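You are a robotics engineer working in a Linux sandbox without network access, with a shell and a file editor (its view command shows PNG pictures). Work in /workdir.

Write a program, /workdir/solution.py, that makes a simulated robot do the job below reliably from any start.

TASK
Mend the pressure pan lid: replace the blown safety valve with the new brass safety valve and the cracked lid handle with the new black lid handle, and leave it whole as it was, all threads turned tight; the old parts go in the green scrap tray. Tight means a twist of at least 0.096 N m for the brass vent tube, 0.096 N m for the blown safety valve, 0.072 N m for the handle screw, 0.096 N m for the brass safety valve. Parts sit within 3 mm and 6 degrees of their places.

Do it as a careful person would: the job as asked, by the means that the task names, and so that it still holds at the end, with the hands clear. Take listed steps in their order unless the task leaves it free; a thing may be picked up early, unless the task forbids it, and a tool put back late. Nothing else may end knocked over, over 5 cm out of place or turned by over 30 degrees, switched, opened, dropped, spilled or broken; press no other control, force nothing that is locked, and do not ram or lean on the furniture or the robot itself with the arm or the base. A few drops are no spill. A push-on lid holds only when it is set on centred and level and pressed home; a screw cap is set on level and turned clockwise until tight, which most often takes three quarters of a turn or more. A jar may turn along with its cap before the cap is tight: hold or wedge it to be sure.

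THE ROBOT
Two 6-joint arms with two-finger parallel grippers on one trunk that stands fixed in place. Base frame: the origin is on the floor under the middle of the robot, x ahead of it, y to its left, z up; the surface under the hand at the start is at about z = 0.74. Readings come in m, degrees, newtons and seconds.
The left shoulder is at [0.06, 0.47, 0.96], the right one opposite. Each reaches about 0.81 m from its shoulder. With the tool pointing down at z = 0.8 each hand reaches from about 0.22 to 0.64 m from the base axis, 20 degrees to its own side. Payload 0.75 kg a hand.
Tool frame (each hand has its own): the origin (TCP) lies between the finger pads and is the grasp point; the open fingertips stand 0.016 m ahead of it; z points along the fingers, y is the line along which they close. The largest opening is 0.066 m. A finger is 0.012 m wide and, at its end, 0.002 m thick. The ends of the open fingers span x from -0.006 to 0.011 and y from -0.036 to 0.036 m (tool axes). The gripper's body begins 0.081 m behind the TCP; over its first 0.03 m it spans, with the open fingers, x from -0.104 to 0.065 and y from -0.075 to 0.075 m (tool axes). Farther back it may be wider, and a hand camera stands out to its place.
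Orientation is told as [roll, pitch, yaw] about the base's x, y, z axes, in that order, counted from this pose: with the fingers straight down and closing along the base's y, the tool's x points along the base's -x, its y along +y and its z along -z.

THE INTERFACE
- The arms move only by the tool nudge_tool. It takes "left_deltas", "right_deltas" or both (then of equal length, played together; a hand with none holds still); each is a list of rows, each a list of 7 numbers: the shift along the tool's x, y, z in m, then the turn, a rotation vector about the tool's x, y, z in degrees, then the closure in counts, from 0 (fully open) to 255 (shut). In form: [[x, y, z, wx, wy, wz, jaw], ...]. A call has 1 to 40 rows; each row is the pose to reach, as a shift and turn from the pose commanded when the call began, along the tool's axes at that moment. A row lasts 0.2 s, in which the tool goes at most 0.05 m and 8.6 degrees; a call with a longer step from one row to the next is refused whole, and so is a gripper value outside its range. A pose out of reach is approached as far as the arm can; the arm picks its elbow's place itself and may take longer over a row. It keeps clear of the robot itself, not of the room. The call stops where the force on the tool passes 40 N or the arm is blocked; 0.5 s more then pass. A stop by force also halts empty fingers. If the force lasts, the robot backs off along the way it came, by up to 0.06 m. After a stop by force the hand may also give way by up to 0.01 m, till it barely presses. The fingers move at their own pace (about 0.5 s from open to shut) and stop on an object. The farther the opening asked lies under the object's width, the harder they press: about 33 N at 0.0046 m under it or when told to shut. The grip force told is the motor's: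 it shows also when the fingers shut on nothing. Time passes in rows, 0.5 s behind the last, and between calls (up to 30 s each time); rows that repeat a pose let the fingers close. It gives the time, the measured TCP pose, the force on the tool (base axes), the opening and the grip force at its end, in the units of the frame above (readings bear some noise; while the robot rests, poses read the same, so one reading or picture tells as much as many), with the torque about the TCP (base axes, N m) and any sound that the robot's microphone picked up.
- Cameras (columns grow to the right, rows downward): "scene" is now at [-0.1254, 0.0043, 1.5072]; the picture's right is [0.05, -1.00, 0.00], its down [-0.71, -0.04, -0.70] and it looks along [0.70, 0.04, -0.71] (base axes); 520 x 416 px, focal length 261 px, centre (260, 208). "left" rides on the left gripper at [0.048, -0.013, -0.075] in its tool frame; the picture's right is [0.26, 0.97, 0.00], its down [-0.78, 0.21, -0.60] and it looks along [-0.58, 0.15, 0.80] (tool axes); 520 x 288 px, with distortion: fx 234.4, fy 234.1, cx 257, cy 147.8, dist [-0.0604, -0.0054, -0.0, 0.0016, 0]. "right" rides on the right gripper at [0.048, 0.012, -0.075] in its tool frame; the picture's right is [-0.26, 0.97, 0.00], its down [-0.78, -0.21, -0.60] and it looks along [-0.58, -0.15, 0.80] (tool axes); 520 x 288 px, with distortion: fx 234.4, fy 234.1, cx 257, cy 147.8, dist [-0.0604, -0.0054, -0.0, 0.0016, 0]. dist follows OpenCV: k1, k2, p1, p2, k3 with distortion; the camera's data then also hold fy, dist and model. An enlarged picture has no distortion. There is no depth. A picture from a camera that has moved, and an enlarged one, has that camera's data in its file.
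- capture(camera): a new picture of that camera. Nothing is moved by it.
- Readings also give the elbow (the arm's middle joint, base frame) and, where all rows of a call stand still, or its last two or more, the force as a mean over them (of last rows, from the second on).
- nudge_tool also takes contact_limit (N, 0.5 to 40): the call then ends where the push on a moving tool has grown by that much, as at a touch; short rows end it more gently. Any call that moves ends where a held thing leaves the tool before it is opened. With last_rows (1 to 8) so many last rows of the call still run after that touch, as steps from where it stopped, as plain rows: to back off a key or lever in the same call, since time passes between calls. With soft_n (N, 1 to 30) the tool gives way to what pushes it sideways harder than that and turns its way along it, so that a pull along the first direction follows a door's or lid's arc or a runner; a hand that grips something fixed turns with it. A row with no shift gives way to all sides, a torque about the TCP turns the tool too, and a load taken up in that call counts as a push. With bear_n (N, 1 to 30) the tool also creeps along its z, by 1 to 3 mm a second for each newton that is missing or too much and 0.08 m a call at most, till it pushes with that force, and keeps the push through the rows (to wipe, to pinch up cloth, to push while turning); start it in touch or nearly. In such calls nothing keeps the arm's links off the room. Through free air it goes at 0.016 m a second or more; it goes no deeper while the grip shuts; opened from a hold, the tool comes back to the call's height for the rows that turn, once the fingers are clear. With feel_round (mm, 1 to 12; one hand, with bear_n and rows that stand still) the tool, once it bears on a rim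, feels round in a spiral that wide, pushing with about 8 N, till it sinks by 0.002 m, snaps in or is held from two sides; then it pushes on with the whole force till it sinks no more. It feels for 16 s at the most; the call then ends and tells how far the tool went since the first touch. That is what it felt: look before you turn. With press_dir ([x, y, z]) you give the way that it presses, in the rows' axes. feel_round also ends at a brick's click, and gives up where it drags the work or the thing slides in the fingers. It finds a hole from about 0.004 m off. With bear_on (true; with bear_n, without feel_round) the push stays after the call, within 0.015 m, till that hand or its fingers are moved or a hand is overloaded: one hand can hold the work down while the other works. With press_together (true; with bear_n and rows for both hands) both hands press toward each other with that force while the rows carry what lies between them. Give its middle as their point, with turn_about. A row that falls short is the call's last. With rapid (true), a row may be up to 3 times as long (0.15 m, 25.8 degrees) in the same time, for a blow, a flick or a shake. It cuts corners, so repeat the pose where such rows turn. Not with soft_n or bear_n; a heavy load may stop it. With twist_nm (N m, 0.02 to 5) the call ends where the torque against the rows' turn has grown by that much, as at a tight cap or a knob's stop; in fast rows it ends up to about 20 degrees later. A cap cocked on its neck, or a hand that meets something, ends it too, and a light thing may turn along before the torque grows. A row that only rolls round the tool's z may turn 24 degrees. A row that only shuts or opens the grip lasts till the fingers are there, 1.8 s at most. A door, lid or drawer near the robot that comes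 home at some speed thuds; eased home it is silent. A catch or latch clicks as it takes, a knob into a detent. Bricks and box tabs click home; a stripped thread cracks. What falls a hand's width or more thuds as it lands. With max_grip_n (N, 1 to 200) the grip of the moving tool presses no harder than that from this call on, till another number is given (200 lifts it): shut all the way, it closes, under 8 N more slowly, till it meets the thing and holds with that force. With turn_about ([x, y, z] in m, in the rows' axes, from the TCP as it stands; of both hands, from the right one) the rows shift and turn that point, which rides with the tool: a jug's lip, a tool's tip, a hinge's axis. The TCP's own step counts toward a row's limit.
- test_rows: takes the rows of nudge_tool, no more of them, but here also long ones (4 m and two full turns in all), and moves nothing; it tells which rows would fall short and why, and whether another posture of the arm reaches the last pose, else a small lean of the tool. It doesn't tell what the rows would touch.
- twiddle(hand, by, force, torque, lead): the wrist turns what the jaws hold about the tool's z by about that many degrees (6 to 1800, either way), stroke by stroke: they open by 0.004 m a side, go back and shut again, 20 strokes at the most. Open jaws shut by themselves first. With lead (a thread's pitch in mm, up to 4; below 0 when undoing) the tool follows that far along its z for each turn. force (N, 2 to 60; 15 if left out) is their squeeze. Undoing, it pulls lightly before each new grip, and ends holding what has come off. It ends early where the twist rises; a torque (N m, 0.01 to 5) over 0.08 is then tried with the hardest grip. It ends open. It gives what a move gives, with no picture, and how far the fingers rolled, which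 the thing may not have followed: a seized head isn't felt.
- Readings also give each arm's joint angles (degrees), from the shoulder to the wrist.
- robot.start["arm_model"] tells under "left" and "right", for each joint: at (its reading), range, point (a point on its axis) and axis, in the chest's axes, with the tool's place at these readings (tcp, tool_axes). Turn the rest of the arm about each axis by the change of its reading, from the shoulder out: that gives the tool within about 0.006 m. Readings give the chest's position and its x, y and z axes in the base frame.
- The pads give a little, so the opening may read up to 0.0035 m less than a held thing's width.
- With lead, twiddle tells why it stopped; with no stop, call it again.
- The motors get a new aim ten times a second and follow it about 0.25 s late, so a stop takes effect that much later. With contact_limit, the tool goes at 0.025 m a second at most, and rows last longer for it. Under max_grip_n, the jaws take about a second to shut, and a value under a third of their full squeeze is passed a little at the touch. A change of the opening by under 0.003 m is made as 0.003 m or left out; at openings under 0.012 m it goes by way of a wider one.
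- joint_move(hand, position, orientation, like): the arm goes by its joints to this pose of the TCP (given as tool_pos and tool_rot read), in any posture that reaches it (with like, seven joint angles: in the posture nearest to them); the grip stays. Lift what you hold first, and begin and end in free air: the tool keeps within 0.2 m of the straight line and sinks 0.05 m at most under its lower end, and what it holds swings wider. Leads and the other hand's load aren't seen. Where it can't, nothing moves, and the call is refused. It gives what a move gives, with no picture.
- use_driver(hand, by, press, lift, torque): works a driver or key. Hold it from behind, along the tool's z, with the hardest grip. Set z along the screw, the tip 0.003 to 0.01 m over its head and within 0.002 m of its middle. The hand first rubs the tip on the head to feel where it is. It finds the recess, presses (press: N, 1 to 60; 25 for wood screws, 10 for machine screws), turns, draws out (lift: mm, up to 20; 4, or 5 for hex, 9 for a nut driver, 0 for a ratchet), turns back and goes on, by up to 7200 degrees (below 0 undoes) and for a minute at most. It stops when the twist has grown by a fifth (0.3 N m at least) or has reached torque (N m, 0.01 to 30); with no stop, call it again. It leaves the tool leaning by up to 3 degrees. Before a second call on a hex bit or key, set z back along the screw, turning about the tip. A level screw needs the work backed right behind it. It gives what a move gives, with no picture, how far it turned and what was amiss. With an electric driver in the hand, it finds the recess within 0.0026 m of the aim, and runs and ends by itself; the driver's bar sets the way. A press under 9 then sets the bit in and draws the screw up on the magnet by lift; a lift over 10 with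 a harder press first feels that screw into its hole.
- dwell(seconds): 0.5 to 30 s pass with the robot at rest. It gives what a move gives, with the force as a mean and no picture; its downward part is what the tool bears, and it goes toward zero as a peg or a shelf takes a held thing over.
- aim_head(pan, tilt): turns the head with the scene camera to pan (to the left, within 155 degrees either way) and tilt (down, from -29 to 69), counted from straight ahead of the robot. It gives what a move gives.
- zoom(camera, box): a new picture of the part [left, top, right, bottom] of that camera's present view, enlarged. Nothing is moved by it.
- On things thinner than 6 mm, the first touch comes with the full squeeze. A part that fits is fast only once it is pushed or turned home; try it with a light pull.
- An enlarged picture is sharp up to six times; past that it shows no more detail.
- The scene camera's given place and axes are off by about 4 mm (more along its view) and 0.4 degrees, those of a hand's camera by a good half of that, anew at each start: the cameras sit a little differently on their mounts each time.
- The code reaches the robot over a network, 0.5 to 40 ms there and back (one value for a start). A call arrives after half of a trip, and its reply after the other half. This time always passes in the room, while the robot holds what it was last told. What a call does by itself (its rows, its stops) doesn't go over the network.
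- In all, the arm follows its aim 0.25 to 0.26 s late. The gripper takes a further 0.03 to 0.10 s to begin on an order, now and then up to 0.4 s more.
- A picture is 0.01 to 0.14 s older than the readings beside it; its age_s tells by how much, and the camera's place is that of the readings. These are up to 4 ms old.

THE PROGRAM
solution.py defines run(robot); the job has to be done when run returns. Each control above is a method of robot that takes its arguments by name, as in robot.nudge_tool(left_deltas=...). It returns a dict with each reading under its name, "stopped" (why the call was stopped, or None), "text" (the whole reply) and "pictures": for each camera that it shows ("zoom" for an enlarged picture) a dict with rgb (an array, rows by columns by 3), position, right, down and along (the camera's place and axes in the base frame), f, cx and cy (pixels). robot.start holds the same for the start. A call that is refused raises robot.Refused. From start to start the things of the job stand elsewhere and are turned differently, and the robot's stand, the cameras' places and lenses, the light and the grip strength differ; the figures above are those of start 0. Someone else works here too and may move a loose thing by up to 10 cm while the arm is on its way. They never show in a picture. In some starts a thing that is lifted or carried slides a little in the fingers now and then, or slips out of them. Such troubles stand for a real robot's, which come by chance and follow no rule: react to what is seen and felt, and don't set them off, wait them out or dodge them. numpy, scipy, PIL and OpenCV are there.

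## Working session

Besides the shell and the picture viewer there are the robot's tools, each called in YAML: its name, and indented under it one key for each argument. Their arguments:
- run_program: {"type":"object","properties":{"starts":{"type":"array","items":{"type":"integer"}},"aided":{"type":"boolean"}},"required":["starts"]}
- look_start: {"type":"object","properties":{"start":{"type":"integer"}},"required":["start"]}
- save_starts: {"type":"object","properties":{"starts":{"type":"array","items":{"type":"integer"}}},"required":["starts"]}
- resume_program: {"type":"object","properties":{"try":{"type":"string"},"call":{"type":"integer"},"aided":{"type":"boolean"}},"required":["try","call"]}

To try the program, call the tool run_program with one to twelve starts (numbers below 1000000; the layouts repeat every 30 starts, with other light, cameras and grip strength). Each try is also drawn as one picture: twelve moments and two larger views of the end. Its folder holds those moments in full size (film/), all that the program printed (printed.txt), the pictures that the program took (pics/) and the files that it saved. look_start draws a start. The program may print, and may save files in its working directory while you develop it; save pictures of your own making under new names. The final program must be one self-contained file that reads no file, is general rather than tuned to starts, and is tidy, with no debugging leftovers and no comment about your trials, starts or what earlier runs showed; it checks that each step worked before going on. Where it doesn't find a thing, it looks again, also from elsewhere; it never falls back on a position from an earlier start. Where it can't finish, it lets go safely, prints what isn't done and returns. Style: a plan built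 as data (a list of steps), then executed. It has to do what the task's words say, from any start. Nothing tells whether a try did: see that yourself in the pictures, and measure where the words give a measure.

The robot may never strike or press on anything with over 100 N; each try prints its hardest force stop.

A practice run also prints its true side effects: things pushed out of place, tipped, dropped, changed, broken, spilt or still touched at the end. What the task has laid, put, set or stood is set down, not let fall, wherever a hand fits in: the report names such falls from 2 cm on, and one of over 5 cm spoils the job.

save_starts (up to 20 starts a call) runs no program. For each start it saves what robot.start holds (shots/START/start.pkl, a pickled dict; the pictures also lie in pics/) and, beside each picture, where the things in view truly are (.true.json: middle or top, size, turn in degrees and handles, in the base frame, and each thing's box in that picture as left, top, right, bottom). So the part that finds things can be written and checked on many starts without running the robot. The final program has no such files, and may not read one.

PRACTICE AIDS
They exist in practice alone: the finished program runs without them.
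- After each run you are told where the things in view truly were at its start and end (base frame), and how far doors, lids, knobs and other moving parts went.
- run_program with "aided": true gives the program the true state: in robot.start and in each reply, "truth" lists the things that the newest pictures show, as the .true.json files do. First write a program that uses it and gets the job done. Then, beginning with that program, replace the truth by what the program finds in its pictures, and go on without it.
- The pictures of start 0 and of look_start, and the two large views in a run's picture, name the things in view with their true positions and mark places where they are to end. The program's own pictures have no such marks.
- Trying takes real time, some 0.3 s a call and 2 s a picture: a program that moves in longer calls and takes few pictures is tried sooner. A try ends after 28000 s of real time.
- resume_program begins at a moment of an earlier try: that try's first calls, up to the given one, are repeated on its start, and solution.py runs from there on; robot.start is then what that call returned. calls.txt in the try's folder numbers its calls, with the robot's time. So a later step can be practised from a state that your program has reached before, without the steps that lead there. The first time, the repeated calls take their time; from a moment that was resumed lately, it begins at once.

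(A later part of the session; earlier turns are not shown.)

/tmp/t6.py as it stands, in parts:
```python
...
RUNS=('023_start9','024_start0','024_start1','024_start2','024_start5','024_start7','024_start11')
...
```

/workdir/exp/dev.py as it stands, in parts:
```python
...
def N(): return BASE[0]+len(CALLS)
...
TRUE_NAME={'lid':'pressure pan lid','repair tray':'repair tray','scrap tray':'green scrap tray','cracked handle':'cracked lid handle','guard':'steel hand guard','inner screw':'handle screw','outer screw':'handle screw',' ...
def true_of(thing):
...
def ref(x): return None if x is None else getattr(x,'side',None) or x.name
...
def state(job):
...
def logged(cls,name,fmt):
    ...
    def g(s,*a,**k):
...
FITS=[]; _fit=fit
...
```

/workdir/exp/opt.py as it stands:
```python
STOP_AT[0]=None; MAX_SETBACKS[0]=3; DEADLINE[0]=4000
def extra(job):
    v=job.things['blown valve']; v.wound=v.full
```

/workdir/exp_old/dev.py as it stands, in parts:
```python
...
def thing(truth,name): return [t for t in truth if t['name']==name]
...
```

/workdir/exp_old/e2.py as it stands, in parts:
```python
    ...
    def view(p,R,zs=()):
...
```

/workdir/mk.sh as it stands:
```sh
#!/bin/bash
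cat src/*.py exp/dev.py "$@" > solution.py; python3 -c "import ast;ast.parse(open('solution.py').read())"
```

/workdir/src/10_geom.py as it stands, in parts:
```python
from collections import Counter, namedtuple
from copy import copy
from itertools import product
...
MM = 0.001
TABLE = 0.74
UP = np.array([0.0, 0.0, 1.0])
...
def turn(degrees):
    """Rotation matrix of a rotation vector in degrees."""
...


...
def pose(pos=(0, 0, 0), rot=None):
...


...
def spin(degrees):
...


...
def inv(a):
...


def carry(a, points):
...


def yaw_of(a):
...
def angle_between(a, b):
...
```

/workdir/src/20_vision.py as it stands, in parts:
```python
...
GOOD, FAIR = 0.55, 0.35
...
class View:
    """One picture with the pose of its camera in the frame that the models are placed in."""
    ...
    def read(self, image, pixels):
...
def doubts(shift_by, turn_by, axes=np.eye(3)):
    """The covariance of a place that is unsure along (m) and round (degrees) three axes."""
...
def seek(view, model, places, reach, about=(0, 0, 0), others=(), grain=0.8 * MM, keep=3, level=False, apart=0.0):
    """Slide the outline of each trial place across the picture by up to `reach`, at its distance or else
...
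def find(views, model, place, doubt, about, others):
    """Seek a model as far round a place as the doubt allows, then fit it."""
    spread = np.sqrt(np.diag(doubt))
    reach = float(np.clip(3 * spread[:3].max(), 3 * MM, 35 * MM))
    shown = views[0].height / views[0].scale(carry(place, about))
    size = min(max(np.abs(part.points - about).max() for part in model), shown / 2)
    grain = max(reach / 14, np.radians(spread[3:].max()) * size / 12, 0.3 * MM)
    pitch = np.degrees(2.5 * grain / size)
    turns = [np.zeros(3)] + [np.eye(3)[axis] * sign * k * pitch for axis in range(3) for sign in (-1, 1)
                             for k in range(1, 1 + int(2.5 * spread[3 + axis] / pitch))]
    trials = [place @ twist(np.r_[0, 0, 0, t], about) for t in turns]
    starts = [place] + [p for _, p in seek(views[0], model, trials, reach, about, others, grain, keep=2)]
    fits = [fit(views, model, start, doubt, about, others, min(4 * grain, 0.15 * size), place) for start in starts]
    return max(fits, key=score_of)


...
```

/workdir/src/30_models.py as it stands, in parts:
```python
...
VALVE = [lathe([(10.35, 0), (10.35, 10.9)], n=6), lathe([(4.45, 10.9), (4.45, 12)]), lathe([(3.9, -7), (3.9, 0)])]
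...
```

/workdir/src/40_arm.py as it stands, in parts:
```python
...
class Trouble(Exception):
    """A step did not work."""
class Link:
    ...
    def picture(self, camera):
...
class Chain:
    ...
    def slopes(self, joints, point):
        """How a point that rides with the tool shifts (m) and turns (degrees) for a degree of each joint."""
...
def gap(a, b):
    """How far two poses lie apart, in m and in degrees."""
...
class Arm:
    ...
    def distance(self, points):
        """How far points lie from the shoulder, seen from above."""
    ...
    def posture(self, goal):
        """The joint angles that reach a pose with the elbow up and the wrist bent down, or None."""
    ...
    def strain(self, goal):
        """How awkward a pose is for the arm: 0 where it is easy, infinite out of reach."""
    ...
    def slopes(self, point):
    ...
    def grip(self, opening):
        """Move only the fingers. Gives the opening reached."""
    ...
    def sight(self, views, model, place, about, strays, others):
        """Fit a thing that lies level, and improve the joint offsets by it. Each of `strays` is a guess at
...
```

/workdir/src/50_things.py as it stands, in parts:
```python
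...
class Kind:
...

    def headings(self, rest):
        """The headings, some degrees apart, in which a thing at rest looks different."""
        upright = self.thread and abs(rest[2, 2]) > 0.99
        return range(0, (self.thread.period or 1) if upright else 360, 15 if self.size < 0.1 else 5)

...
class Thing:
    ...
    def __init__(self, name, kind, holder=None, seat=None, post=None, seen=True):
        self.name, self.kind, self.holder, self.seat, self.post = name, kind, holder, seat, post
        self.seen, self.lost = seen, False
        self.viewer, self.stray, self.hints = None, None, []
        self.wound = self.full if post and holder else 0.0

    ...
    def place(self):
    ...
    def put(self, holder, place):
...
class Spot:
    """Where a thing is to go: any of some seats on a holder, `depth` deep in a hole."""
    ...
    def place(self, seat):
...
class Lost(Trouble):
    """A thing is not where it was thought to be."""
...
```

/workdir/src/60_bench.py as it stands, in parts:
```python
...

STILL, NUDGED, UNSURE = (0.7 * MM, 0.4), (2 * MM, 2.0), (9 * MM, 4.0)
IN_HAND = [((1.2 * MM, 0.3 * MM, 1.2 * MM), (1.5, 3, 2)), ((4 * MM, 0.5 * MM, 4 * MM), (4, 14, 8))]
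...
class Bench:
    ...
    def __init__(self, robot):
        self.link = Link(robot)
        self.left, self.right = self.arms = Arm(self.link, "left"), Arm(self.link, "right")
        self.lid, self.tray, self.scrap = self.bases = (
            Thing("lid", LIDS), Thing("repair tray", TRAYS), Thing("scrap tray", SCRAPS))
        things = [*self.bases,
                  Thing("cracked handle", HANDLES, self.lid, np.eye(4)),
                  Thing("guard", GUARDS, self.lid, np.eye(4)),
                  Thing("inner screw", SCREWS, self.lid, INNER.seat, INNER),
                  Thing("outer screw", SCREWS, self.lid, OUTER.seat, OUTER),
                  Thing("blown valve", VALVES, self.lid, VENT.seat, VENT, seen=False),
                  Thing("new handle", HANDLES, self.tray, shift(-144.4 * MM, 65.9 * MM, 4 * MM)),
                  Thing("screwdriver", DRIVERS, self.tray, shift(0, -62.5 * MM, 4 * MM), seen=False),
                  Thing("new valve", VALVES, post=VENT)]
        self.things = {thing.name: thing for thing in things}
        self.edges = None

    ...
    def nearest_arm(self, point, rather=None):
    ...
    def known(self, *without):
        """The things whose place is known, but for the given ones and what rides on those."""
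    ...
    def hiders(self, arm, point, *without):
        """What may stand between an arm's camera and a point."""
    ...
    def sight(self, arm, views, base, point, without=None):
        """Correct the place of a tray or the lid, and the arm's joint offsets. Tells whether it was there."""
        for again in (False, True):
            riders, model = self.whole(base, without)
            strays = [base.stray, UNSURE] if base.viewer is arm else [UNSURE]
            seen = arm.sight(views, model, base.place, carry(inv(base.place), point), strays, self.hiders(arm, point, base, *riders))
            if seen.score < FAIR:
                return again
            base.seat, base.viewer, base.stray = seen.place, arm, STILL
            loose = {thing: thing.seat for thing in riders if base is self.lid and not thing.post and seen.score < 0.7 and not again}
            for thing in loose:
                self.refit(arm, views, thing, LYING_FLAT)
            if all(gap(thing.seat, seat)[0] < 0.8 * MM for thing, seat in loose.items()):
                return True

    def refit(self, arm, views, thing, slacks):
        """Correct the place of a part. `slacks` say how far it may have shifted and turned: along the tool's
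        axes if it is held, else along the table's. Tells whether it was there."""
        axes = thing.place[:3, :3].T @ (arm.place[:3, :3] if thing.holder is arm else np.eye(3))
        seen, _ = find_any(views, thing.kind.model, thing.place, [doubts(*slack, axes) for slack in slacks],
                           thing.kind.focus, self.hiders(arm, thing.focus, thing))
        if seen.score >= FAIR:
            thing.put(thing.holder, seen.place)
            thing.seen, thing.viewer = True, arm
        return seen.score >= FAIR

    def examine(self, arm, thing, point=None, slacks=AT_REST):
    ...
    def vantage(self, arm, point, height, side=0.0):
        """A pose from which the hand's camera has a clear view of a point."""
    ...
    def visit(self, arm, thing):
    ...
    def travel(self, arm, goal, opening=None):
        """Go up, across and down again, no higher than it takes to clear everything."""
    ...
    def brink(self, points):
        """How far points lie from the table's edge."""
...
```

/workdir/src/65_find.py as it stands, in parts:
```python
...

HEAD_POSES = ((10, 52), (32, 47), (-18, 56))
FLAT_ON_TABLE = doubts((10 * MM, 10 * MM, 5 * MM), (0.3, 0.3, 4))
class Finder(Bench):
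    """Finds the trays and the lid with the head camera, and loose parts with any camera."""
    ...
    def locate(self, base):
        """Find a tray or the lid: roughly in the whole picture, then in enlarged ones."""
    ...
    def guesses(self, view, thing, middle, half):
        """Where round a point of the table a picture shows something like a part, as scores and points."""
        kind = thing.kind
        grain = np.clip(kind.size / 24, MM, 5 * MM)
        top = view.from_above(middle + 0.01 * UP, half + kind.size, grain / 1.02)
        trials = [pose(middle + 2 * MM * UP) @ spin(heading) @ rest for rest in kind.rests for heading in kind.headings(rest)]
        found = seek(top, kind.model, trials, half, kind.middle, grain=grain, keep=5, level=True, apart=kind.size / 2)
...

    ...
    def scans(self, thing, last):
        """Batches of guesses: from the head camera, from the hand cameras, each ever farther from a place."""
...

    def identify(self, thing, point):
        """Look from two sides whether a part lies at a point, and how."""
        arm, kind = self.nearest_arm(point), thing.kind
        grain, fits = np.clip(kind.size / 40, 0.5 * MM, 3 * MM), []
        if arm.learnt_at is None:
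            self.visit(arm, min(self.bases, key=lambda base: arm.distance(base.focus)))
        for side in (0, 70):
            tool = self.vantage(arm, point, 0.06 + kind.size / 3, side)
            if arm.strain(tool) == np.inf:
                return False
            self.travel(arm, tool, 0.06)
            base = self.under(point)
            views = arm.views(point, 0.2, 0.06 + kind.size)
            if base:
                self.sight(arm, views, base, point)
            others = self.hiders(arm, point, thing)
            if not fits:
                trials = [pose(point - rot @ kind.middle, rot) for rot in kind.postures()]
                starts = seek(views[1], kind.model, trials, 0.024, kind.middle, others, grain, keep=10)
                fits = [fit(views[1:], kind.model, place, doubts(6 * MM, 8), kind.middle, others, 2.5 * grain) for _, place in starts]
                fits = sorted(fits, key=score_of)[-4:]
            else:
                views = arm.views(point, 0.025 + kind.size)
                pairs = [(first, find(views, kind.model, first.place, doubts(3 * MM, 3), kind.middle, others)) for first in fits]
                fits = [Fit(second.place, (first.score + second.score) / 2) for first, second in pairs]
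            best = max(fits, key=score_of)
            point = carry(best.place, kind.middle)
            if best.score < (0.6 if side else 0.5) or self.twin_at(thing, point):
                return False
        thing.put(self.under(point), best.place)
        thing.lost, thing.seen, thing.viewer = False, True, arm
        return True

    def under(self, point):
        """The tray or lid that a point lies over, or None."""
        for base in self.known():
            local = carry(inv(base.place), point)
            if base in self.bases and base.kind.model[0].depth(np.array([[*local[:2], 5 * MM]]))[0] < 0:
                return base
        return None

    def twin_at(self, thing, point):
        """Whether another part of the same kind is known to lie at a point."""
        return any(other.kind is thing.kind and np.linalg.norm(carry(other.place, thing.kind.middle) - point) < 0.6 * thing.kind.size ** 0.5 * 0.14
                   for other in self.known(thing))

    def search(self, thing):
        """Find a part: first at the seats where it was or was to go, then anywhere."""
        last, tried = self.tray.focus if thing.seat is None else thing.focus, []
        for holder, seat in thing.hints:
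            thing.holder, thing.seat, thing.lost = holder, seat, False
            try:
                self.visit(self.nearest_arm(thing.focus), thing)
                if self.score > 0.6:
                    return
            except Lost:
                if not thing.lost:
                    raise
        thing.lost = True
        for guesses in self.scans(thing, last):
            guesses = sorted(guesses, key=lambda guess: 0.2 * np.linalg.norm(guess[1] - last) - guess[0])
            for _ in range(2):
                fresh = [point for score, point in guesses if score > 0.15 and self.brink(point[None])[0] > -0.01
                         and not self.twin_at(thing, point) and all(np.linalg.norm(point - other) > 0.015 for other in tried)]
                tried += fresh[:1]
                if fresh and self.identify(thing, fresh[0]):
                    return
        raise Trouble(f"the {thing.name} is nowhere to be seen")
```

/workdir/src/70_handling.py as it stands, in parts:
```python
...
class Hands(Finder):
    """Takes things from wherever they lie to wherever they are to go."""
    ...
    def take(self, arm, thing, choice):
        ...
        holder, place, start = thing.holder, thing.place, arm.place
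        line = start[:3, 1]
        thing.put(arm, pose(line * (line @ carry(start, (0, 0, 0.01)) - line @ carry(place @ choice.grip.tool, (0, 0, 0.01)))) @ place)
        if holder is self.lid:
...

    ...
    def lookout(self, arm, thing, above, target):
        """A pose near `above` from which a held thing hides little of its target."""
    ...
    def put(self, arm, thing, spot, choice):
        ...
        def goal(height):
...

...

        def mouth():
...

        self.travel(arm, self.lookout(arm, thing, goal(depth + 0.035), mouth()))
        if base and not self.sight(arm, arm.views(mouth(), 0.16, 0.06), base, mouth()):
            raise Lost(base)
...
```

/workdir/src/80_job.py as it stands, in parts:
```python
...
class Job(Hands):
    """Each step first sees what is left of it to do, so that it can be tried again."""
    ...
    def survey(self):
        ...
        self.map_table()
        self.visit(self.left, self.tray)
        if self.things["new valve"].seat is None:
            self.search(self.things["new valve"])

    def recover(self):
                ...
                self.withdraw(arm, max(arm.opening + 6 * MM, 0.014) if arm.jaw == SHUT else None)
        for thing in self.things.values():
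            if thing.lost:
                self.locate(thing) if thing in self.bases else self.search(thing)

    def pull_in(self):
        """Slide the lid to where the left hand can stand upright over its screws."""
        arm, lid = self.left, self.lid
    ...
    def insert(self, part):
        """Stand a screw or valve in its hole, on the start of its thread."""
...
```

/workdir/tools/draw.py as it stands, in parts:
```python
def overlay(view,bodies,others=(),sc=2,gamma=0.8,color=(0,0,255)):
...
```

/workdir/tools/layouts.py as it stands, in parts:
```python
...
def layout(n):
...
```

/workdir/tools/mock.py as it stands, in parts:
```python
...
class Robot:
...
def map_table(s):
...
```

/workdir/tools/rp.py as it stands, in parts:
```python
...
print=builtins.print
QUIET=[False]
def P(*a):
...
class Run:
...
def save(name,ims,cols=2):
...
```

```bash
cd /workdir && python3 - <<'E'
p='/workdir/src/65_find.py'; s=open(p).read()
a=s.index("    def twin_at")
s=s[:a]+'''    def twin_at(self, thing, point):
        """Whether another part of the same kind is known to lie at a point."""
        return any(other.kind is thing.kind and np.linalg.norm(carry(other.place, thing.kind.middle) - point) < 0.01
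                   for other in self.known(thing))

    def still_at(self, thing, holder, seat):
        """Look whether a lost part lies at a seat after all."""
        thing.holder, thing.seat, thing.lost = holder, seat, False
        try:
            self.visit(self.nearest_arm(thing.focus), thing)
            thing.lost = thing.score < 0.6
        finally:
            thing.lost = thing.lost or thing.viewer is None
        return not thing.lost

    def search(self, thing):
        """Find a part: first at the seats where it was or was to go, then anywhere."""
        last, tried = self.tray.focus if thing.seat is None else thing.focus, []
        for holder, seat in [hint for hint in thing.hints if gap(Spot(hint[0], []).place(hint[1]), thing.place)[0] < 0.05]:
            thing.holder, thing.seat, thing.lost = holder, seat, False
            with suppress(Lost):
                self.visit(self.nearest_arm(thing.focus), thing)
            if not thing.lost and (thing.score > 0.6 or holder and holder.lost):
                return
        thing.lost, thing.hints = True, []
        for guesses in self.scans(thing, last):
            guesses = sorted(guesses, key=lambda guess: 0.6 * np.linalg.norm(guess[1] - last) - guess[0])
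            for _ in range(3):
                fresh = [point for score, point in guesses if score > 0.85 and self.brink(point[None])[0] > -0.01
                         and not self.twin_at(thing, point) and all(np.linalg.norm(point - other) > 0.015 for other in tried)]
                tried += fresh[:1]
                if fresh and self.identify(thing, fresh[0]):
                    return
        raise Trouble(f"the {thing.name} is nowhere to be seen")
'''
a=s.index("    def still_at"); b=s.index("    def search")
s=s[:a]+s[b:]
s=s.replace("if best.score < (0.6 if side else 0.5)","if best.score < (0.65 if side else 0.55)")
s=s.replace('''        thing.lost, thing.seen, thing.viewer = False, True, arm
        return True
''','''        thing.lost, thing.seen, thing.viewer = False, True, arm
        self.ground(arm, thing)
        return True
''')
open(p,'w').write(s)

p='/workdir/src/10_geom.py'; s=open(p).read(); s=s.replace("from copy import copy","from contextlib import suppress\nfrom copy import copy"); open(p,'w').write(s)
p='/workdir/src/20_vision.py'; s=open(p).read(); s=s.replace("3 * MM, 35 * MM))","3 * MM, 70 * MM))"); 
s=s.replace("    reach = float(np.clip(3 * spread[:3].max(), 3 * MM, 70 * MM))\n","    reach = max(min(3 * spread[:3].max(), 35 * MM), 2 * spread[:3].max(), 3 * MM)\n"); open(p,'w').write(s)
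p='/workdir/src/50_things.py'; s=open(p).read()
s=s.replace("        self.seen, self.lost = seen, False\n","        self.seen, self.lost, self.score = seen, False, 0.0\n")
s=s.replace('''        thing.lost = True
''','''        thing.lost, thing.hints = True, [(thing.holder, thing.seat)]
''')
open(p,'w').write(s)
p='/workdir/src/60_bench.py'; s=open(p).read()
s=s.replace("STILL, NUDGED, UNSURE = (0.7 * MM, 0.4), (2 * MM, 2.0), (9 * MM, 4.0)","STILL, NUDGED, UNSURE, WAY_OFF = (0.7 * MM, 0.4), (2 * MM, 2.0), (9 * MM, 4.0), (22 * MM, 6.0)")
s=s.replace("if base.viewer is arm else [UNSURE]","if base.viewer is arm else [UNSURE, WAY_OFF]")
s=s.replace('''            thing.seen, thing.viewer = True, arm
        return seen.score >= FAIR
''','''            thing.seen, thing.viewer, thing.score = True, arm, seen.score
            self.ground(arm, thing)
        return seen.score >= FAIR

    def ground(self, arm, thing):
        """A part on the bare table that seems to float or to be sunk in tells how far the arm's shoulder sags."""
        hold, sag = inv(arm.place) @ thing.place, TABLE - carry(thing.place, thing.kind.points)[:, 2].min()
        if thing.holder is None and abs(sag) < 9 * MM:
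            arm.offsets[1] += sag / arm.slopes(carry(hold, thing.kind.middle))[2, 1]
            thing.put(None, arm.place @ hold)
''')
open(p,'w').write(s)
p='/workdir/src/70_handling.py'; s=open(p).read()
s=s.replace('''        line = start[:3, 1]
''','''        line, thing.hints = start[:3, 1], [(holder, thing.seat)]
''')
s=s.replace('''        self.travel(arm, self.lookout(arm, thing, goal(depth + 0.035), mouth()))
''','''        thing.hints = [(base, seat)] + thing.hints[-1:]
        self.travel(arm, self.lookout(arm, thing, goal(depth + 0.035), mouth()))
''')
open(p,'w').write(s)
p='/workdir/src/80_job.py'; s=open(p).read()
s=s.replace('''        self.visit(self.left, self.tray)
        if self.things["new valve"].seat is None:
''','''        self.visit(self.left, self.tray)
        if self.things["new valve"] not in self.known():
''')
s=s.replace('''        for thing in self.things.values():
            if thing.lost:
                self.locate(thing) if thing in self.bases else self.search(thing)
''','''        for thing in self.things.values():
            if thing.lost and thing in self.bases:
                self.locate(thing)
            elif thing.lost:
                self.search(thing)
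''')
open(p,'w').write(s)
E
cat > exp/watch.py <<'E'

# ---- finder logging and drop tests
_locate=Finder.locate
def _lc(s,b):
    FITS.clear(); _locate(s,b); P('located',b.name,b.seat[:3,3]*1e3,'y%.1f'%yaw_of(b.seat),np.round(np.array(FITS)*100),true_of(b))
Finder.locate=_lc
logged(Finder,'map_table',lambda s,o,n:('edges',(s.edges*1e3).round().tolist()))
logged(Finder,'guesses',lambda s,o,n,view,thing,middle,half:('  guesses',view.id,middle[:2]*1e3,' '.join('%.2f@%d,%d'%(a,*(p[:2]*1e3)) for a,p in sorted(o,key=lambda g:-g[0])[:3])))
_ident=Finder.identify
def _id(s,t,point):
    LOOKS.append(dict(n=N(),f='identify',state=state(s),thing=t.name,point=point)); FITS.clear(); ok=_ident(s,t,point)
    P(' identify',t.name,point*1e3,ok,np.round(np.array(FITS[-22:])*100),*((carry(t.place,t.kind.middle)*1e3,'t%d'%angle_between(t.place[:3,2],UP),ref(t.holder),true_of(t)) if ok else ())); return ok
Finder.identify=_id
_search=Finder.search
def _se(s,t):
    P('SEARCH',t.name,[ (np.round(np.array(v['centre'])*1e3).tolist(),v['tilt']) for v in TRUTH.get(TRUE_NAME[t.name],(0,[]))[1]]); _search(s,t); P('FOUND',t.name,ref(t.holder))
Finder.search=_se
DROPS={}
def which():
    if 'small whistle weight' not in TRUTH or not DROPS: return None
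    c=np.array(TRUTH['small whistle weight'][1][0]['centre'][:2])
    return next((v for k,v in DROPS.items() if np.linalg.norm(c-k)<0.004),None)
DROP=[None]
_put2=Hands.put
def _pd(s,arm,thing,spot,c):
    if DROP[0] and DROP[0][0]==thing.name:
        _,base,at=DROP[0]; DROP[0]=None; where=carry(s.things[base].place,np.array(at)*MM)
        s.travel(arm,pose(where-thing.focus)@arm.place); P('DROP TEST',thing.name); arm.grip(arm.opening+0.02); arm.grip(0.0)
    _put2(s,arm,thing,spot,c)
Hands.put=_pd
def extra(job): DROP[0]=which()
E
python3 - <<'E'
import sys; sys.path.insert(0,'/workdir/tools')
from rp import *
exec(open('/workdir/tools/layouts.py').read())
c=lambda n: tuple(layout(n)['T']['small whistle weight']['centre'][:2])
open('/workdir/exp/opt.py','w').write("STOP_AT[0]=None; MAX_SETBACKS[0]=9; DEADLINE[0]=7500\nDROPS.update(%r)\n"%{c(1):('inner screw','lid',(0,130,50)),c(2):('guard','repair tray',(40,-20,60)),c(7):('new valve','lid',(50,40,75))})
print([c(n) for n in range(20)])
E
cat exp/opt.py; cat tools/mock.py | head -80; ./mk.sh exp/watch.py exp/opt.py
```

```text
[(0.437, 0.14), (0.489, 0.092), (0.454, 0.114), (0.424, 0.125), (0.449, 0.076), (0.42, 0.224), (0.471, 0.091), (0.426, 0.061), (0.401, 0.222), (0.467, 0.192), (0.498, 0.141), (0.475, 0.166), (0.516, 0.139), (0.416, 0.103), (0.442, 0.236), (0.496, 0.219), (0.478, 0.161), (0.415, 0.131), (0.401, 0.12), (0.445, 0.138)]
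STOP_AT[0]=None; MAX_SETBACKS[0]=9; DEADLINE[0]=7500
DROPS.update({(0.489, 0.092): ('inner screw', 'lid', (0, 130, 50)), (0.454, 0.114): ('guard', 'repair tray', (40, -20, 60)), (0.426, 0.061): ('new valve', 'lid', (50, 40, 75))})
"""Kinematic mock: runs the plan with perception stubbed out. usage: mock.py layouts..."""
import glob,pickle,time,sys
for f in sorted(glob.glob('/workdir/src/*.py')): exec(compile(open(f).read(),f,'exec'))
exec(open('/workdir/tools/layouts.py').read())
np.set_printoptions(precision=2,suppress=True,linewidth=200)
class Robot:
    class Refused(Exception): pass
    def __init__(s,n):
        s.start=pickle.load(open(f'/workdir/shots/{n}/start.pkl','rb')); s.now={k:v for k,v in s.start.items() if k!='pictures'}; s.t=0; s.calls=0; s.pics=0
    def nudge_tool(s,**k):
        side='left' if 'left_deltas' in k else 'right'; a=getattr(JOB,side); rows=np.array(k[side+'_deltas'])
        assert 1<=len(rows)<=40,len(rows)
        prev=np.eye(4); base=a.chain.forward(a.aim); q=a.aim
        for r in rows:
            T=pose(r[:3],turn(r[3:6])); d,ang=gap(prev,T); w=turn_of(prev[:3,:3].T@T[:3,:3]); prev=T
            if d>0.05 or (ang>8.6 and not(ang<=24 and np.linalg.norm(w[:2])<0.05 and d<1e-4)): raise RuntimeError(('step too long',d,ang,w))
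            c=a.chain.solve(base@T,q); q=c
            j=a.joints if 'j' not in dir() else j
            j=np.clip(j,c-LEAD_UP,c+LEAD_DOWN)
        T=a.chain.forward(j); s.t+=0.2*len(rows)+0.5; s.calls+=1
        s.now[side+'_tool_pos']=T[:3,3]; s.now[side+'_tool_rot']=Rotation.from_matrix(T[:3,:3]@DOWNWARD).as_euler('xyz',degrees=True)
        s.now[side+'_joint angles']=np.insert(j,2,0)
        lead=(c-j)[:3]; wr=a.chain.walk(j)[1][4]
        s.now[side+'_wrist_force']=np.linalg.lstsq(-np.degrees(a.chain.slopes(j,wr)[:3,:3]).T,lead/SOFTNESS[:3]/(1 if a.touching else 2),rcond=None)[0]
        jaw=rows[-1][6]; s.now[side+'_opening']=np.interp(-jaw,[-255,-210,-200,-150,-80,0],[0,11.8,14,26.9,45.1,66.1])*MM
        if jaw==255: s.now[side+'_opening']=WIDTH[side]
        s.now['stopped']='twist' if 'twist_nm' in k else None
        return dict(s.now)
WIDTH={}
def views(s,point,*spans): JOB.link.robot.pics+=len(spans); return [None]*len(spans)
Arm.views=views; Arm.calibrate=lambda s:None
def sight(s,arm,views,base,point,without=None): arm.learnt_at=arm.joints; base.viewer=arm; return True
def refit(s,arm,views,thing,slacks): thing.viewer=arm; thing.seen=True; return True
Bench.sight=sight; Bench.refit=refit
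Job.lid_follows=lambda *a:False
def locate(s,b):
    s.park(s.left); s.park(s.right)
    l=LAY[{'lid':'lid','repair tray':'tray','scrap tray':'scrap'}[b.name]].copy(); l[2,3]=0.74; b.seat=l
def map_table(s):
    x=s.tray.place[0,3]; s.edges=np.array([[-1,0,x-0.23],[0,1,-s.tray.place[1,3]-0.22],[1,0,-x-0.2]])
def search(s,t):
    v=LAY['valve'] or dict(centre=(0.45,0.57,0.749),yaw=0,tilt=0)
    R=turn((0,0,v['yaw']))@turn((v['tilt'],0,0)); t.seat=pose(np.array(v['centre'])-R@(0,0,0.0025)+(0,0,0.0005),R); t.lost=False
Job.locate=locate; Job.map_table=map_table; Job.search=search
_seize=Hands.seize
def lean(T): return round(angle_between(T[:3,2],-UP))
def seize(s,arm,thing,c):
    WIDTH[arm.side]=c.grip.width-0.0013; T=thing.place@c.grip.tool
    if V: print('   take',arm.side,thing.name,'cost %.1f'%c.cost,'lean',lean(T),'open',round(c.opening*1e3),'tip',carry(c.grip.tool,TIP)*1e3,'q',arm.posture(T).round())
    _seize(s,arm,thing,c)
Hands.seize=seize
_put=Hands.put
def put(s,arm,thing,spot,c):
    T=spot.place(c.seat)@inv(thing.seat)
    if V: print('   put',arm.side,thing.name,spot.holder and spot.holder.name,c.seat[:3,3]*1e3,round(yaw_of(c.seat)),'cost %.1f'%c.cost,'lean',lean(T),'open',round(c.opening*1e3),'q',arm.posture(T).round())
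    else: print(' ',thing.name.split()[0]+thing.name.split()[-1][0],'%.0f/%d'%(c.cost,lean(T)),end='')
    _put(s,arm,thing,spot,c)
Hands.put=put
_eng=Job.engage
def eng(s,part,sign): WIDTH['left']=0.017 if part.kind is VALVES else 0.0077; return _eng(s,part,sign)
Job.engage=eng
V='-v' in sys.argv
for n in [int(a) for a in sys.argv[1:] if a[0]!='-']:
    LAY=layout(n); r=Robot(n); JOB=Job(r); t0=time.time(); print(n,end=' ')
    for st in PLAN:
        t=time.time(); L=JOB.lid.seat
        left=execute(JOB,[st])
        if st.skill is Job.pull_in: print('drag',((JOB.lid.seat-L)[:2,3]*1e3).round(),round(yaw_of(JOB.lid.seat)-yaw_of(L)),end=' ')
        if V: print(st.text,'sim',round(r.t),'calls',r.calls,'pics',r.pics,'cpu %.1f'%(time.time()-t))
        if left: print('FAILED',st.text); break
    print(' sim',round(r.t),'cpu',round(time.time()-t0))
```

```bash
cd /workdir && cat > /tmp/t9.py <<'E'
import sys; sys.argv=sys.argv[:1]; sys.path.insert(0,'/tmp')
from t6 import *
np.set_printoptions(precision=1)
QUIET[0]=True
for r in RUNS:
    R=Run(r); J=R.job; ls=[l for l in R.looks if l['f']=='search'][:2]; tv=ls[0]['true']; true=np.array(tv['centre'])
    arm,_=R.at(ls[0]); k=[0]; cur=[None]; off=arm.offsets.copy()
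    for a in J.things.values(): a.__dict__.setdefault('hints',[])
    def travel(arm,goal,opening=None):
        off=arm.offsets.copy(); tr=J.tray.seat; cur[0]=ls[k[0]]; k[0]+=1; R.at(cur[0]); arm.offsets=off; J.tray.seat=tr
    def views(point,*spans):
        ids=[i for i,_ in cur[0]['views']]; return [View(R.picture(ids[int(np.argmin([abs(s-x) for x in(0.2,0.1,0.05)]))]),arm.place@arm.mount) for s in spans]
    J.travel=travel; arm.views=views; t=J.things['new valve']; FITS.clear(); t0=time.time()
    ok=J.identify(t,true+(0.008,-0.006,0.003))
    print(r,ok,np.round(np.array(FITS)*100).astype(int).tolist(),(carry(t.place,t.kind.middle)-true)*1e3 if ok else '',ok and round(angle_between(t.place[:3,2],UP)),tv['tilt'],ref(t.holder),'%.1fs'%(time.time()-t0))
E
python3 /tmp/t9.py
cat > /tmp/t10.py <<'E'
import sys; sys.argv=sys.argv[:1]
src=open('/workdir/tools/mock.py').read().split("V='-v'")[0].replace("Job.search=search","").replace("Arm.views=views;","").replace("Job.map_table=map_table;","")
exec(src); V=False
LAY=layout(5); r=Robot(5); JOB=Job(r)
def pic(camera,box=None):
    p=r.start['pictures'][camera]; r.pics+=1; return dict(pictures={camera:p,'zoom':p})
r.capture=pic; r.zoom=pic; r.aim_head=lambda **k:{}
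Job.map_table=map_table
for b in JOB.bases: JOB.locate(b)
JOB.map_table(); N=[0]; _i=Finder.identify
def ident(s,t,p): N[0]+=1; _i(s,t,p); t.lost=True; return False
Finder.identify=ident
for name in ('new valve','new handle','guard'):
    t=time.time(); th=JOB.things[name]
    if th.seat is not None: Lost(th)
    try: JOB.search(th)
    except Trouble as e: print(e)
    print(name,r.t,r.pics,N,time.time()-t)
E
timeout 550 python3 /tmp/t10.py
```

```text
023_start9 True [81, 65, 78, 68, 45, 65, 42, 52, 52, 57, 68, 68, 32, 68, 68, 69, 69, 70, 40, 74, 75, 41] [-1.4  1.1 -0. ] 90 90 None 3.4s
024_start0 True [83, 75, 77, 66, 73, 66, 53, 74, 75, 50, 41, 43, 41, 38, 46, 46, 63, 64, 63, 86, 87, 88] [ 5.1 -1.   0.7] 2 0 None 4.3s
024_start1 True [87, 75, 64, 68, 63, 74, 75, 72, 65, 65, 52, 52, 54, 52, 49, 48, 86, 87, 86, 83, 83, 82] [-1.3 15.3  0.7] 3 0 None 4.2s
024_start2 True [79, 79, 70, 69, 68, 83, 77, 63, 53, 81, 83, 84, 86, 56, 58, 58, 56, 59, 54, 59, 61, 59] [-0.2  3.1  0.5] 0 0 None 4.4s
024_start5 True [79, 79, 79, 99, 94, 76, 88, 98, 78, 94, 99, 94, 70, 75, 80, 60, 61, 61, 61, 65, 67, 63, 64, 63, 65, 63, 64, 61] [ 0.2 -1.4 -3.4] 14 0 repair tray 4.7s
024_start7 True [87, 67, 70, 62, 89, 75, 71, 66, 66, 80, 54, 52, 54, 48, 47, 47, 81, 81, 81, 81, 82, 81] [ 4.  -3.4  0.7] 3 0 None 3.0s
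024_start11 True [91, 87, 71, 78, 70, 66, 59, 70, 85, 66, 17, 54, 40, 45, 48, 48, 79, 80, 79, 53, 45, 54] [-9.8  9.2  0.7] 3 0 None 4.0sTraceback (most recent call last):
  File "/tmp/t10.py", line 3, in <module>
    exec(src); V=False
    ~~~~^^^^^
  File "<string>", line 31
    Arm.calibrate=lambda s:None
IndentationError: unexpected indent
```

```bash
cd /workdir && sed -i 's/replace("Arm.views=views;","")/replace("Arm.views=views; ","")/' /tmp/t10.py && cat > /tmp/t9b.py <<'E'
src=open('/tmp/t9.py').read().replace("for r in RUNS:","ims=[]\nfor r in ('024_start5','023_start9','024_start0'):")
exec(src+'''
    for l in ls:
        off=arm.offsets.copy(); pl=t.place; R.at(l); arm.offsets=off; v=View(R.picture(l['views'][2][0]),arm.place@arm.mount); ims.append(overlay(v,[(VALVE,pl)],[],1.3)); t.seat=pl; t.holder=None
save('a',ims,2)
''')
E
python3 /tmp/t9b.py; timeout 500 python3 /tmp/t10.py
```

```text
024_start5 True [79, 79, 79, 99, 94, 76, 88, 98, 78, 94, 99, 94, 70, 75, 80, 60, 61, 61, 61, 65, 67, 63, 64, 63, 65, 63, 64, 61] [ 0.2 -1.4 -3.4] 14 0 repair tray 4.6s
023_start9 True [81, 65, 78, 68, 45, 65, 42, 52, 52, 57, 68, 68, 32, 68, 68, 69, 69, 70, 40, 74, 75, 41] [-1.4  1.1 -0. ] 90 90 None 3.2s
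024_start0 True [83, 75, 77, 66, 73, 66, 53, 74, 75, 50, 41, 43, 41, 38, 46, 46, 63, 64, 63, 86, 87, 88] [ 5.1 -1.   0.7] 2 0 None 2.9sTraceback (most recent call last):
  File "/tmp/t10.py", line 16, in <module>
    try: JOB.search(th)
         ~~~~~~~~~~^^^^
  File "/workdir/src/65_find.py", line 162, in search
    if fresh and self.identify(thing, fresh[0]):
                 ~~~~~~~~~~~~~^^^^^^^^^^^^^^^^^
  File "/tmp/t10.py", line 11, in ident
    def ident(s,t,p): N[0]+=1; _i(s,t,p); t.lost=True; return False
                               ~~^^^^^^^
  File "/workdir/src/65_find.py", line 124, in identify
    best = max(fits, key=score_of)
ValueError: max() iterable argument is empty
```

View /workdir/view/a.png

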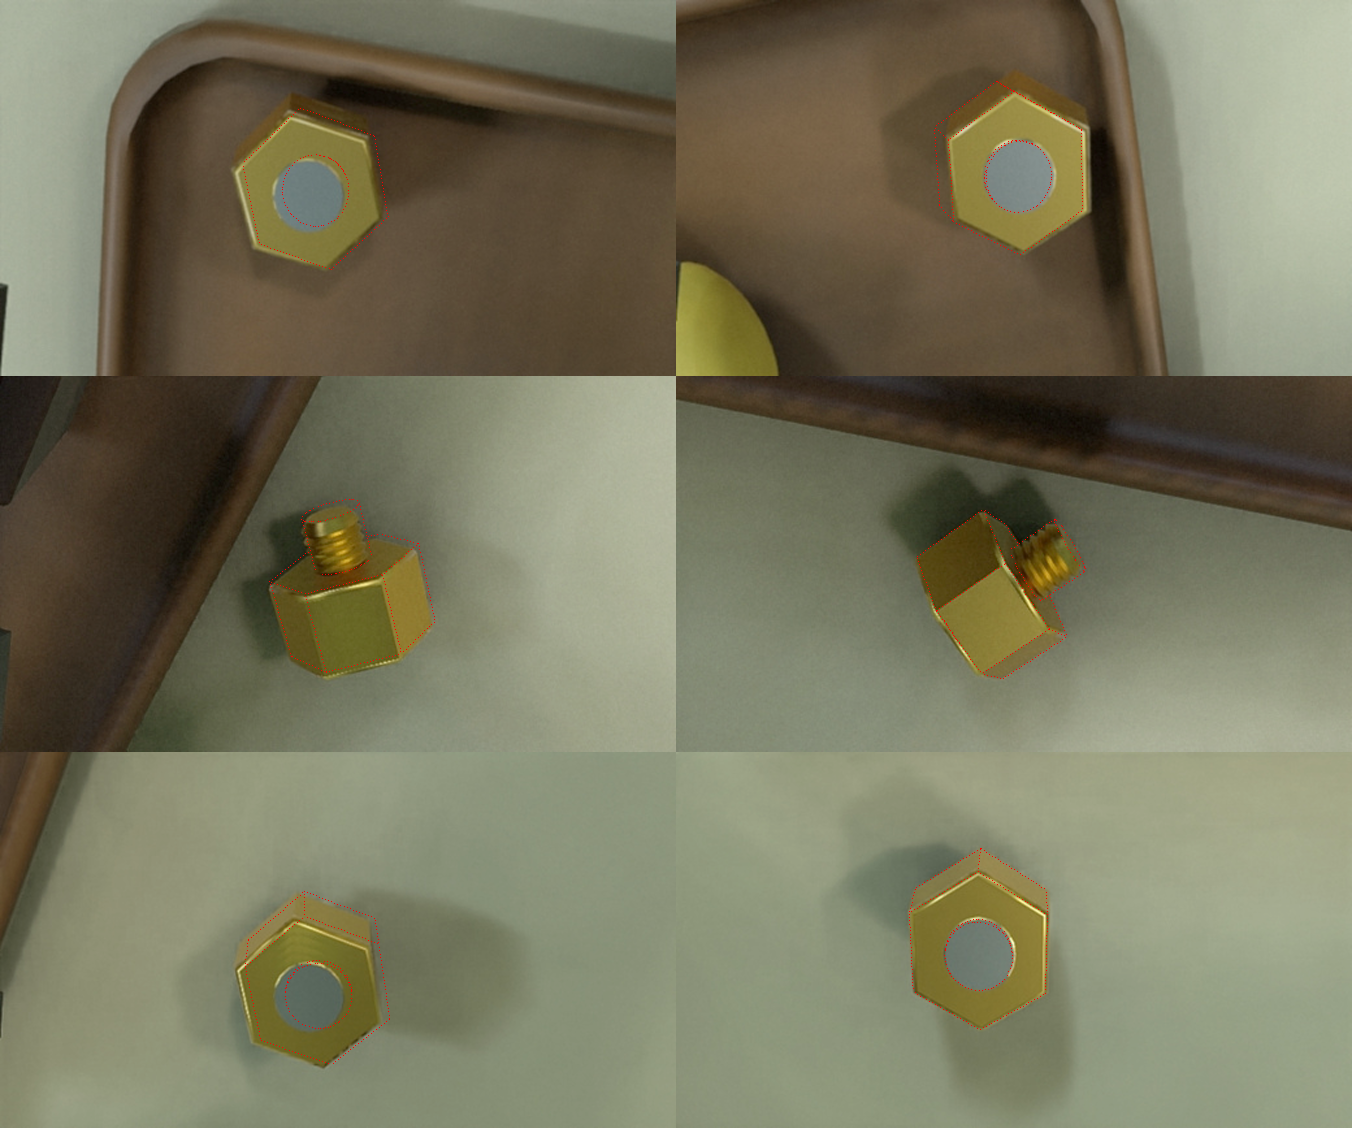

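```bash
cd /workdir && python3 - <<'E'
p='/workdir/src/65_find.py'; s=open(p).read()
a=s.index("    def identify"); b=s.index("    def under")
s=s[:a]+'''    def identify(self, thing, point):
        """Look from two sides whether a part lies at a point, and how. That it rests is likelier than that it leans."""
        arm, kind = self.nearest_arm(point), thing.kind
        grain, trials = np.clip(kind.size / 40, 0.5 * MM, 3 * MM), None
        if arm.learnt_at is None:
            self.visit(arm, min(self.bases, key=lambda base: arm.distance(base.focus)))
        for side, least in ((0, 0.58), (70, 0.66)):
            tool, base = self.vantage(arm, point, 0.06 + kind.size / 3, side), self.under(point)
            if arm.strain(tool) == np.inf:
                return False
            self.travel(arm, tool, 0.06)
            if base:
                self.sight(arm, arm.views(point, 0.2), base, point)
            views, others = arm.views(point, kind.size + (0.025 if trials else 0.05)), self.hiders(arm, point, thing)

            def weigh(method, place, tilt, before=None):
                doubt = doubts(3 * MM if before else 6 * MM, (tilt, tilt, 8), place[:3, :3].T)
                seen = method(views, kind.model, place, doubt, kind.middle, others)
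                score = seen.score + (0.06 if tilt < 5 else 0.0)
                return Trial(score if before is None else 0.4 * before + 0.6 * score, seen.place, tilt)

            if trials:
                trials = [weigh(find, trial.place, trial.tilt, trial.score) for trial in trials]
            else:
                trials = []
                for postures, tilt in ((kind.rests, 2.5), (kind.leans, 9.0)):
                    places = [pose(point - carry(place, kind.middle)) @ place for place in kind.turned(postures)]
                    starts = seek(views[0], kind.model, places, 0.024, kind.middle, others, grain, keep=7)
                    trials += sorted((weigh(fit, place, tilt) for _, place in starts), key=score_of)[-3:]
            best = max(trials, key=score_of, default=None)
            if not best or best.score < least or self.twin_at(thing, carry(best.place, kind.middle)):
                return False
            point = carry(best.place, kind.middle)
        thing.put(self.under(point), best.place)
        thing.lost, thing.seen, thing.viewer = False, True, arm
        self.ground(arm, thing)
        return True

'''+s[b:]
s=s.replace("[pose(middle + 2 * MM * UP) @ spin(heading) @ rest for rest in kind.rests for heading in kind.headings(rest)]","[pose(middle + 2 * MM * UP) @ place for place in kind.turned(kind.rests)]")
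s=s.replace("HEAD_POSES = ","Trial = namedtuple(\"Trial\", \"score place tilt\")\nHEAD_POSES = ",1)
open(p,'w').write(s)
p='/workdir/src/50_things.py'; s=open(p).read()
a=s.index("\n    def headings"); b=s.index("\n\nX, Y =")
s=s[:a]+'''        self.leans = [pose(rot=turn((0, tilt, 0))) @ spin(angle) for tilt in (22, 45, 65, 90, 115, 135, 158)
                      for angle in range(0, thread.period or 1, 30)] if thread else self.rests

    def turned(self, postures):
        """Postures in all the headings, some degrees apart, in which they look different."""
        def period(posture):
            return self.thread.period or 1 if self.thread and abs(posture[2, 2]) > 0.99 else 360
        return [spin(heading) @ posture for posture in postures for heading in range(0, period(posture), 15 if self.size < 0.1 else 5)]
'''+s[b:]
open(p,'w').write(s)
E
python3 /tmp/t9.py; timeout 500 python3 /tmp/t10.py
```

```text
023_start9 True [76, 70, 75, 40, 48, 40, 75, 76, 68, 75, 59, 42, 44, 46, 74, 73, 74, 74, 75, 74, 74, 73, 74, 68, 67, 66, 73, 73, 76, 72, 73, 75] [-1.4  1.1 -0. ] 90 90 None 4.5s
024_start0 True [83, 62, 82, 61, 79, 63, 61, 57, 74, 72, 68, 68, 66, 54, 87, 87, 87, 88, 87, 86, 87, 86, 87, 26, 65, 63, 38, 69, 67, 69, 64, 74] [ 4.8 -1.1  0.6] 2 0 None 3.5s
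024_start1 True [88, 66, 87, 85, 67, 88, 42, 69, 74, 76, 64, 45, 63, 70, 80, 79, 80, 79, 79, 81, 80, 79, 81, 69, 79, 71, 27, 69, 81, 80, 81, 80] [-1.4 15.3  0.7] 3 0 None 3.4s
024_start2 True [64, 52, 85, 85, 79, 52, 66, 57, 69, 68, 73, 70, 70, 64, 82, 80, 82, 83, 83, 83, 83, 83, 83, 55, 53, 51, 61, 66, 66, 57, 61, 60] [-0.2  3.1  0.5] 0 0 None 4.3s
024_start5 True [81, 81, 81, 73, 59, 69, 63, 53, 70, 70, 74, 59, 74, 70, 71, 61, 67, 86, 86, 86, 75, 75, 76, 74, 75, 80, 75, 77, 77, 62, 65, 53, 67, 61, 66, 74, 73, 73] [-2.6 -2.5  0.4] 2 0 repair tray 3.5s
024_start7 True [86, 83, 67, 86, 66, 44, 67, 52, 69, 60, 73, 72, 54, 63, 82, 82, 82, 82, 82, 82, 82, 81, 82, 72, 83, 60, 71, 67, 72, 71, 69, 70] [ 4.  -3.4  0.7] 3 0 None 3.1s
024_start11 True [80, 58, 83, 81, 29, 60, 81, 64, 71, 69, 69, 58, 56, 69, 79, 79, 79, 69, 78, 80, 78, 79, 79, 26, 62, 77, 24, 57, 57, 21, 79, 76] [-9.9  9.1  0.7] 3 0 None 3.2s
the new valve is nowhere to be seen
new valve 143.99999999999994 72 [8] 26.90656542778015
the new handle is nowhere to be seen
new handle 316.69999999999993 138 [19] 71.41868543624878
the guard is nowhere to be seen
guard 593.9000000000001 247 [49] 69.19115567207336
```

```bash
cd /workdir && ./mk.sh exp/watch.py exp/opt.py
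```

```text
(no output)
```

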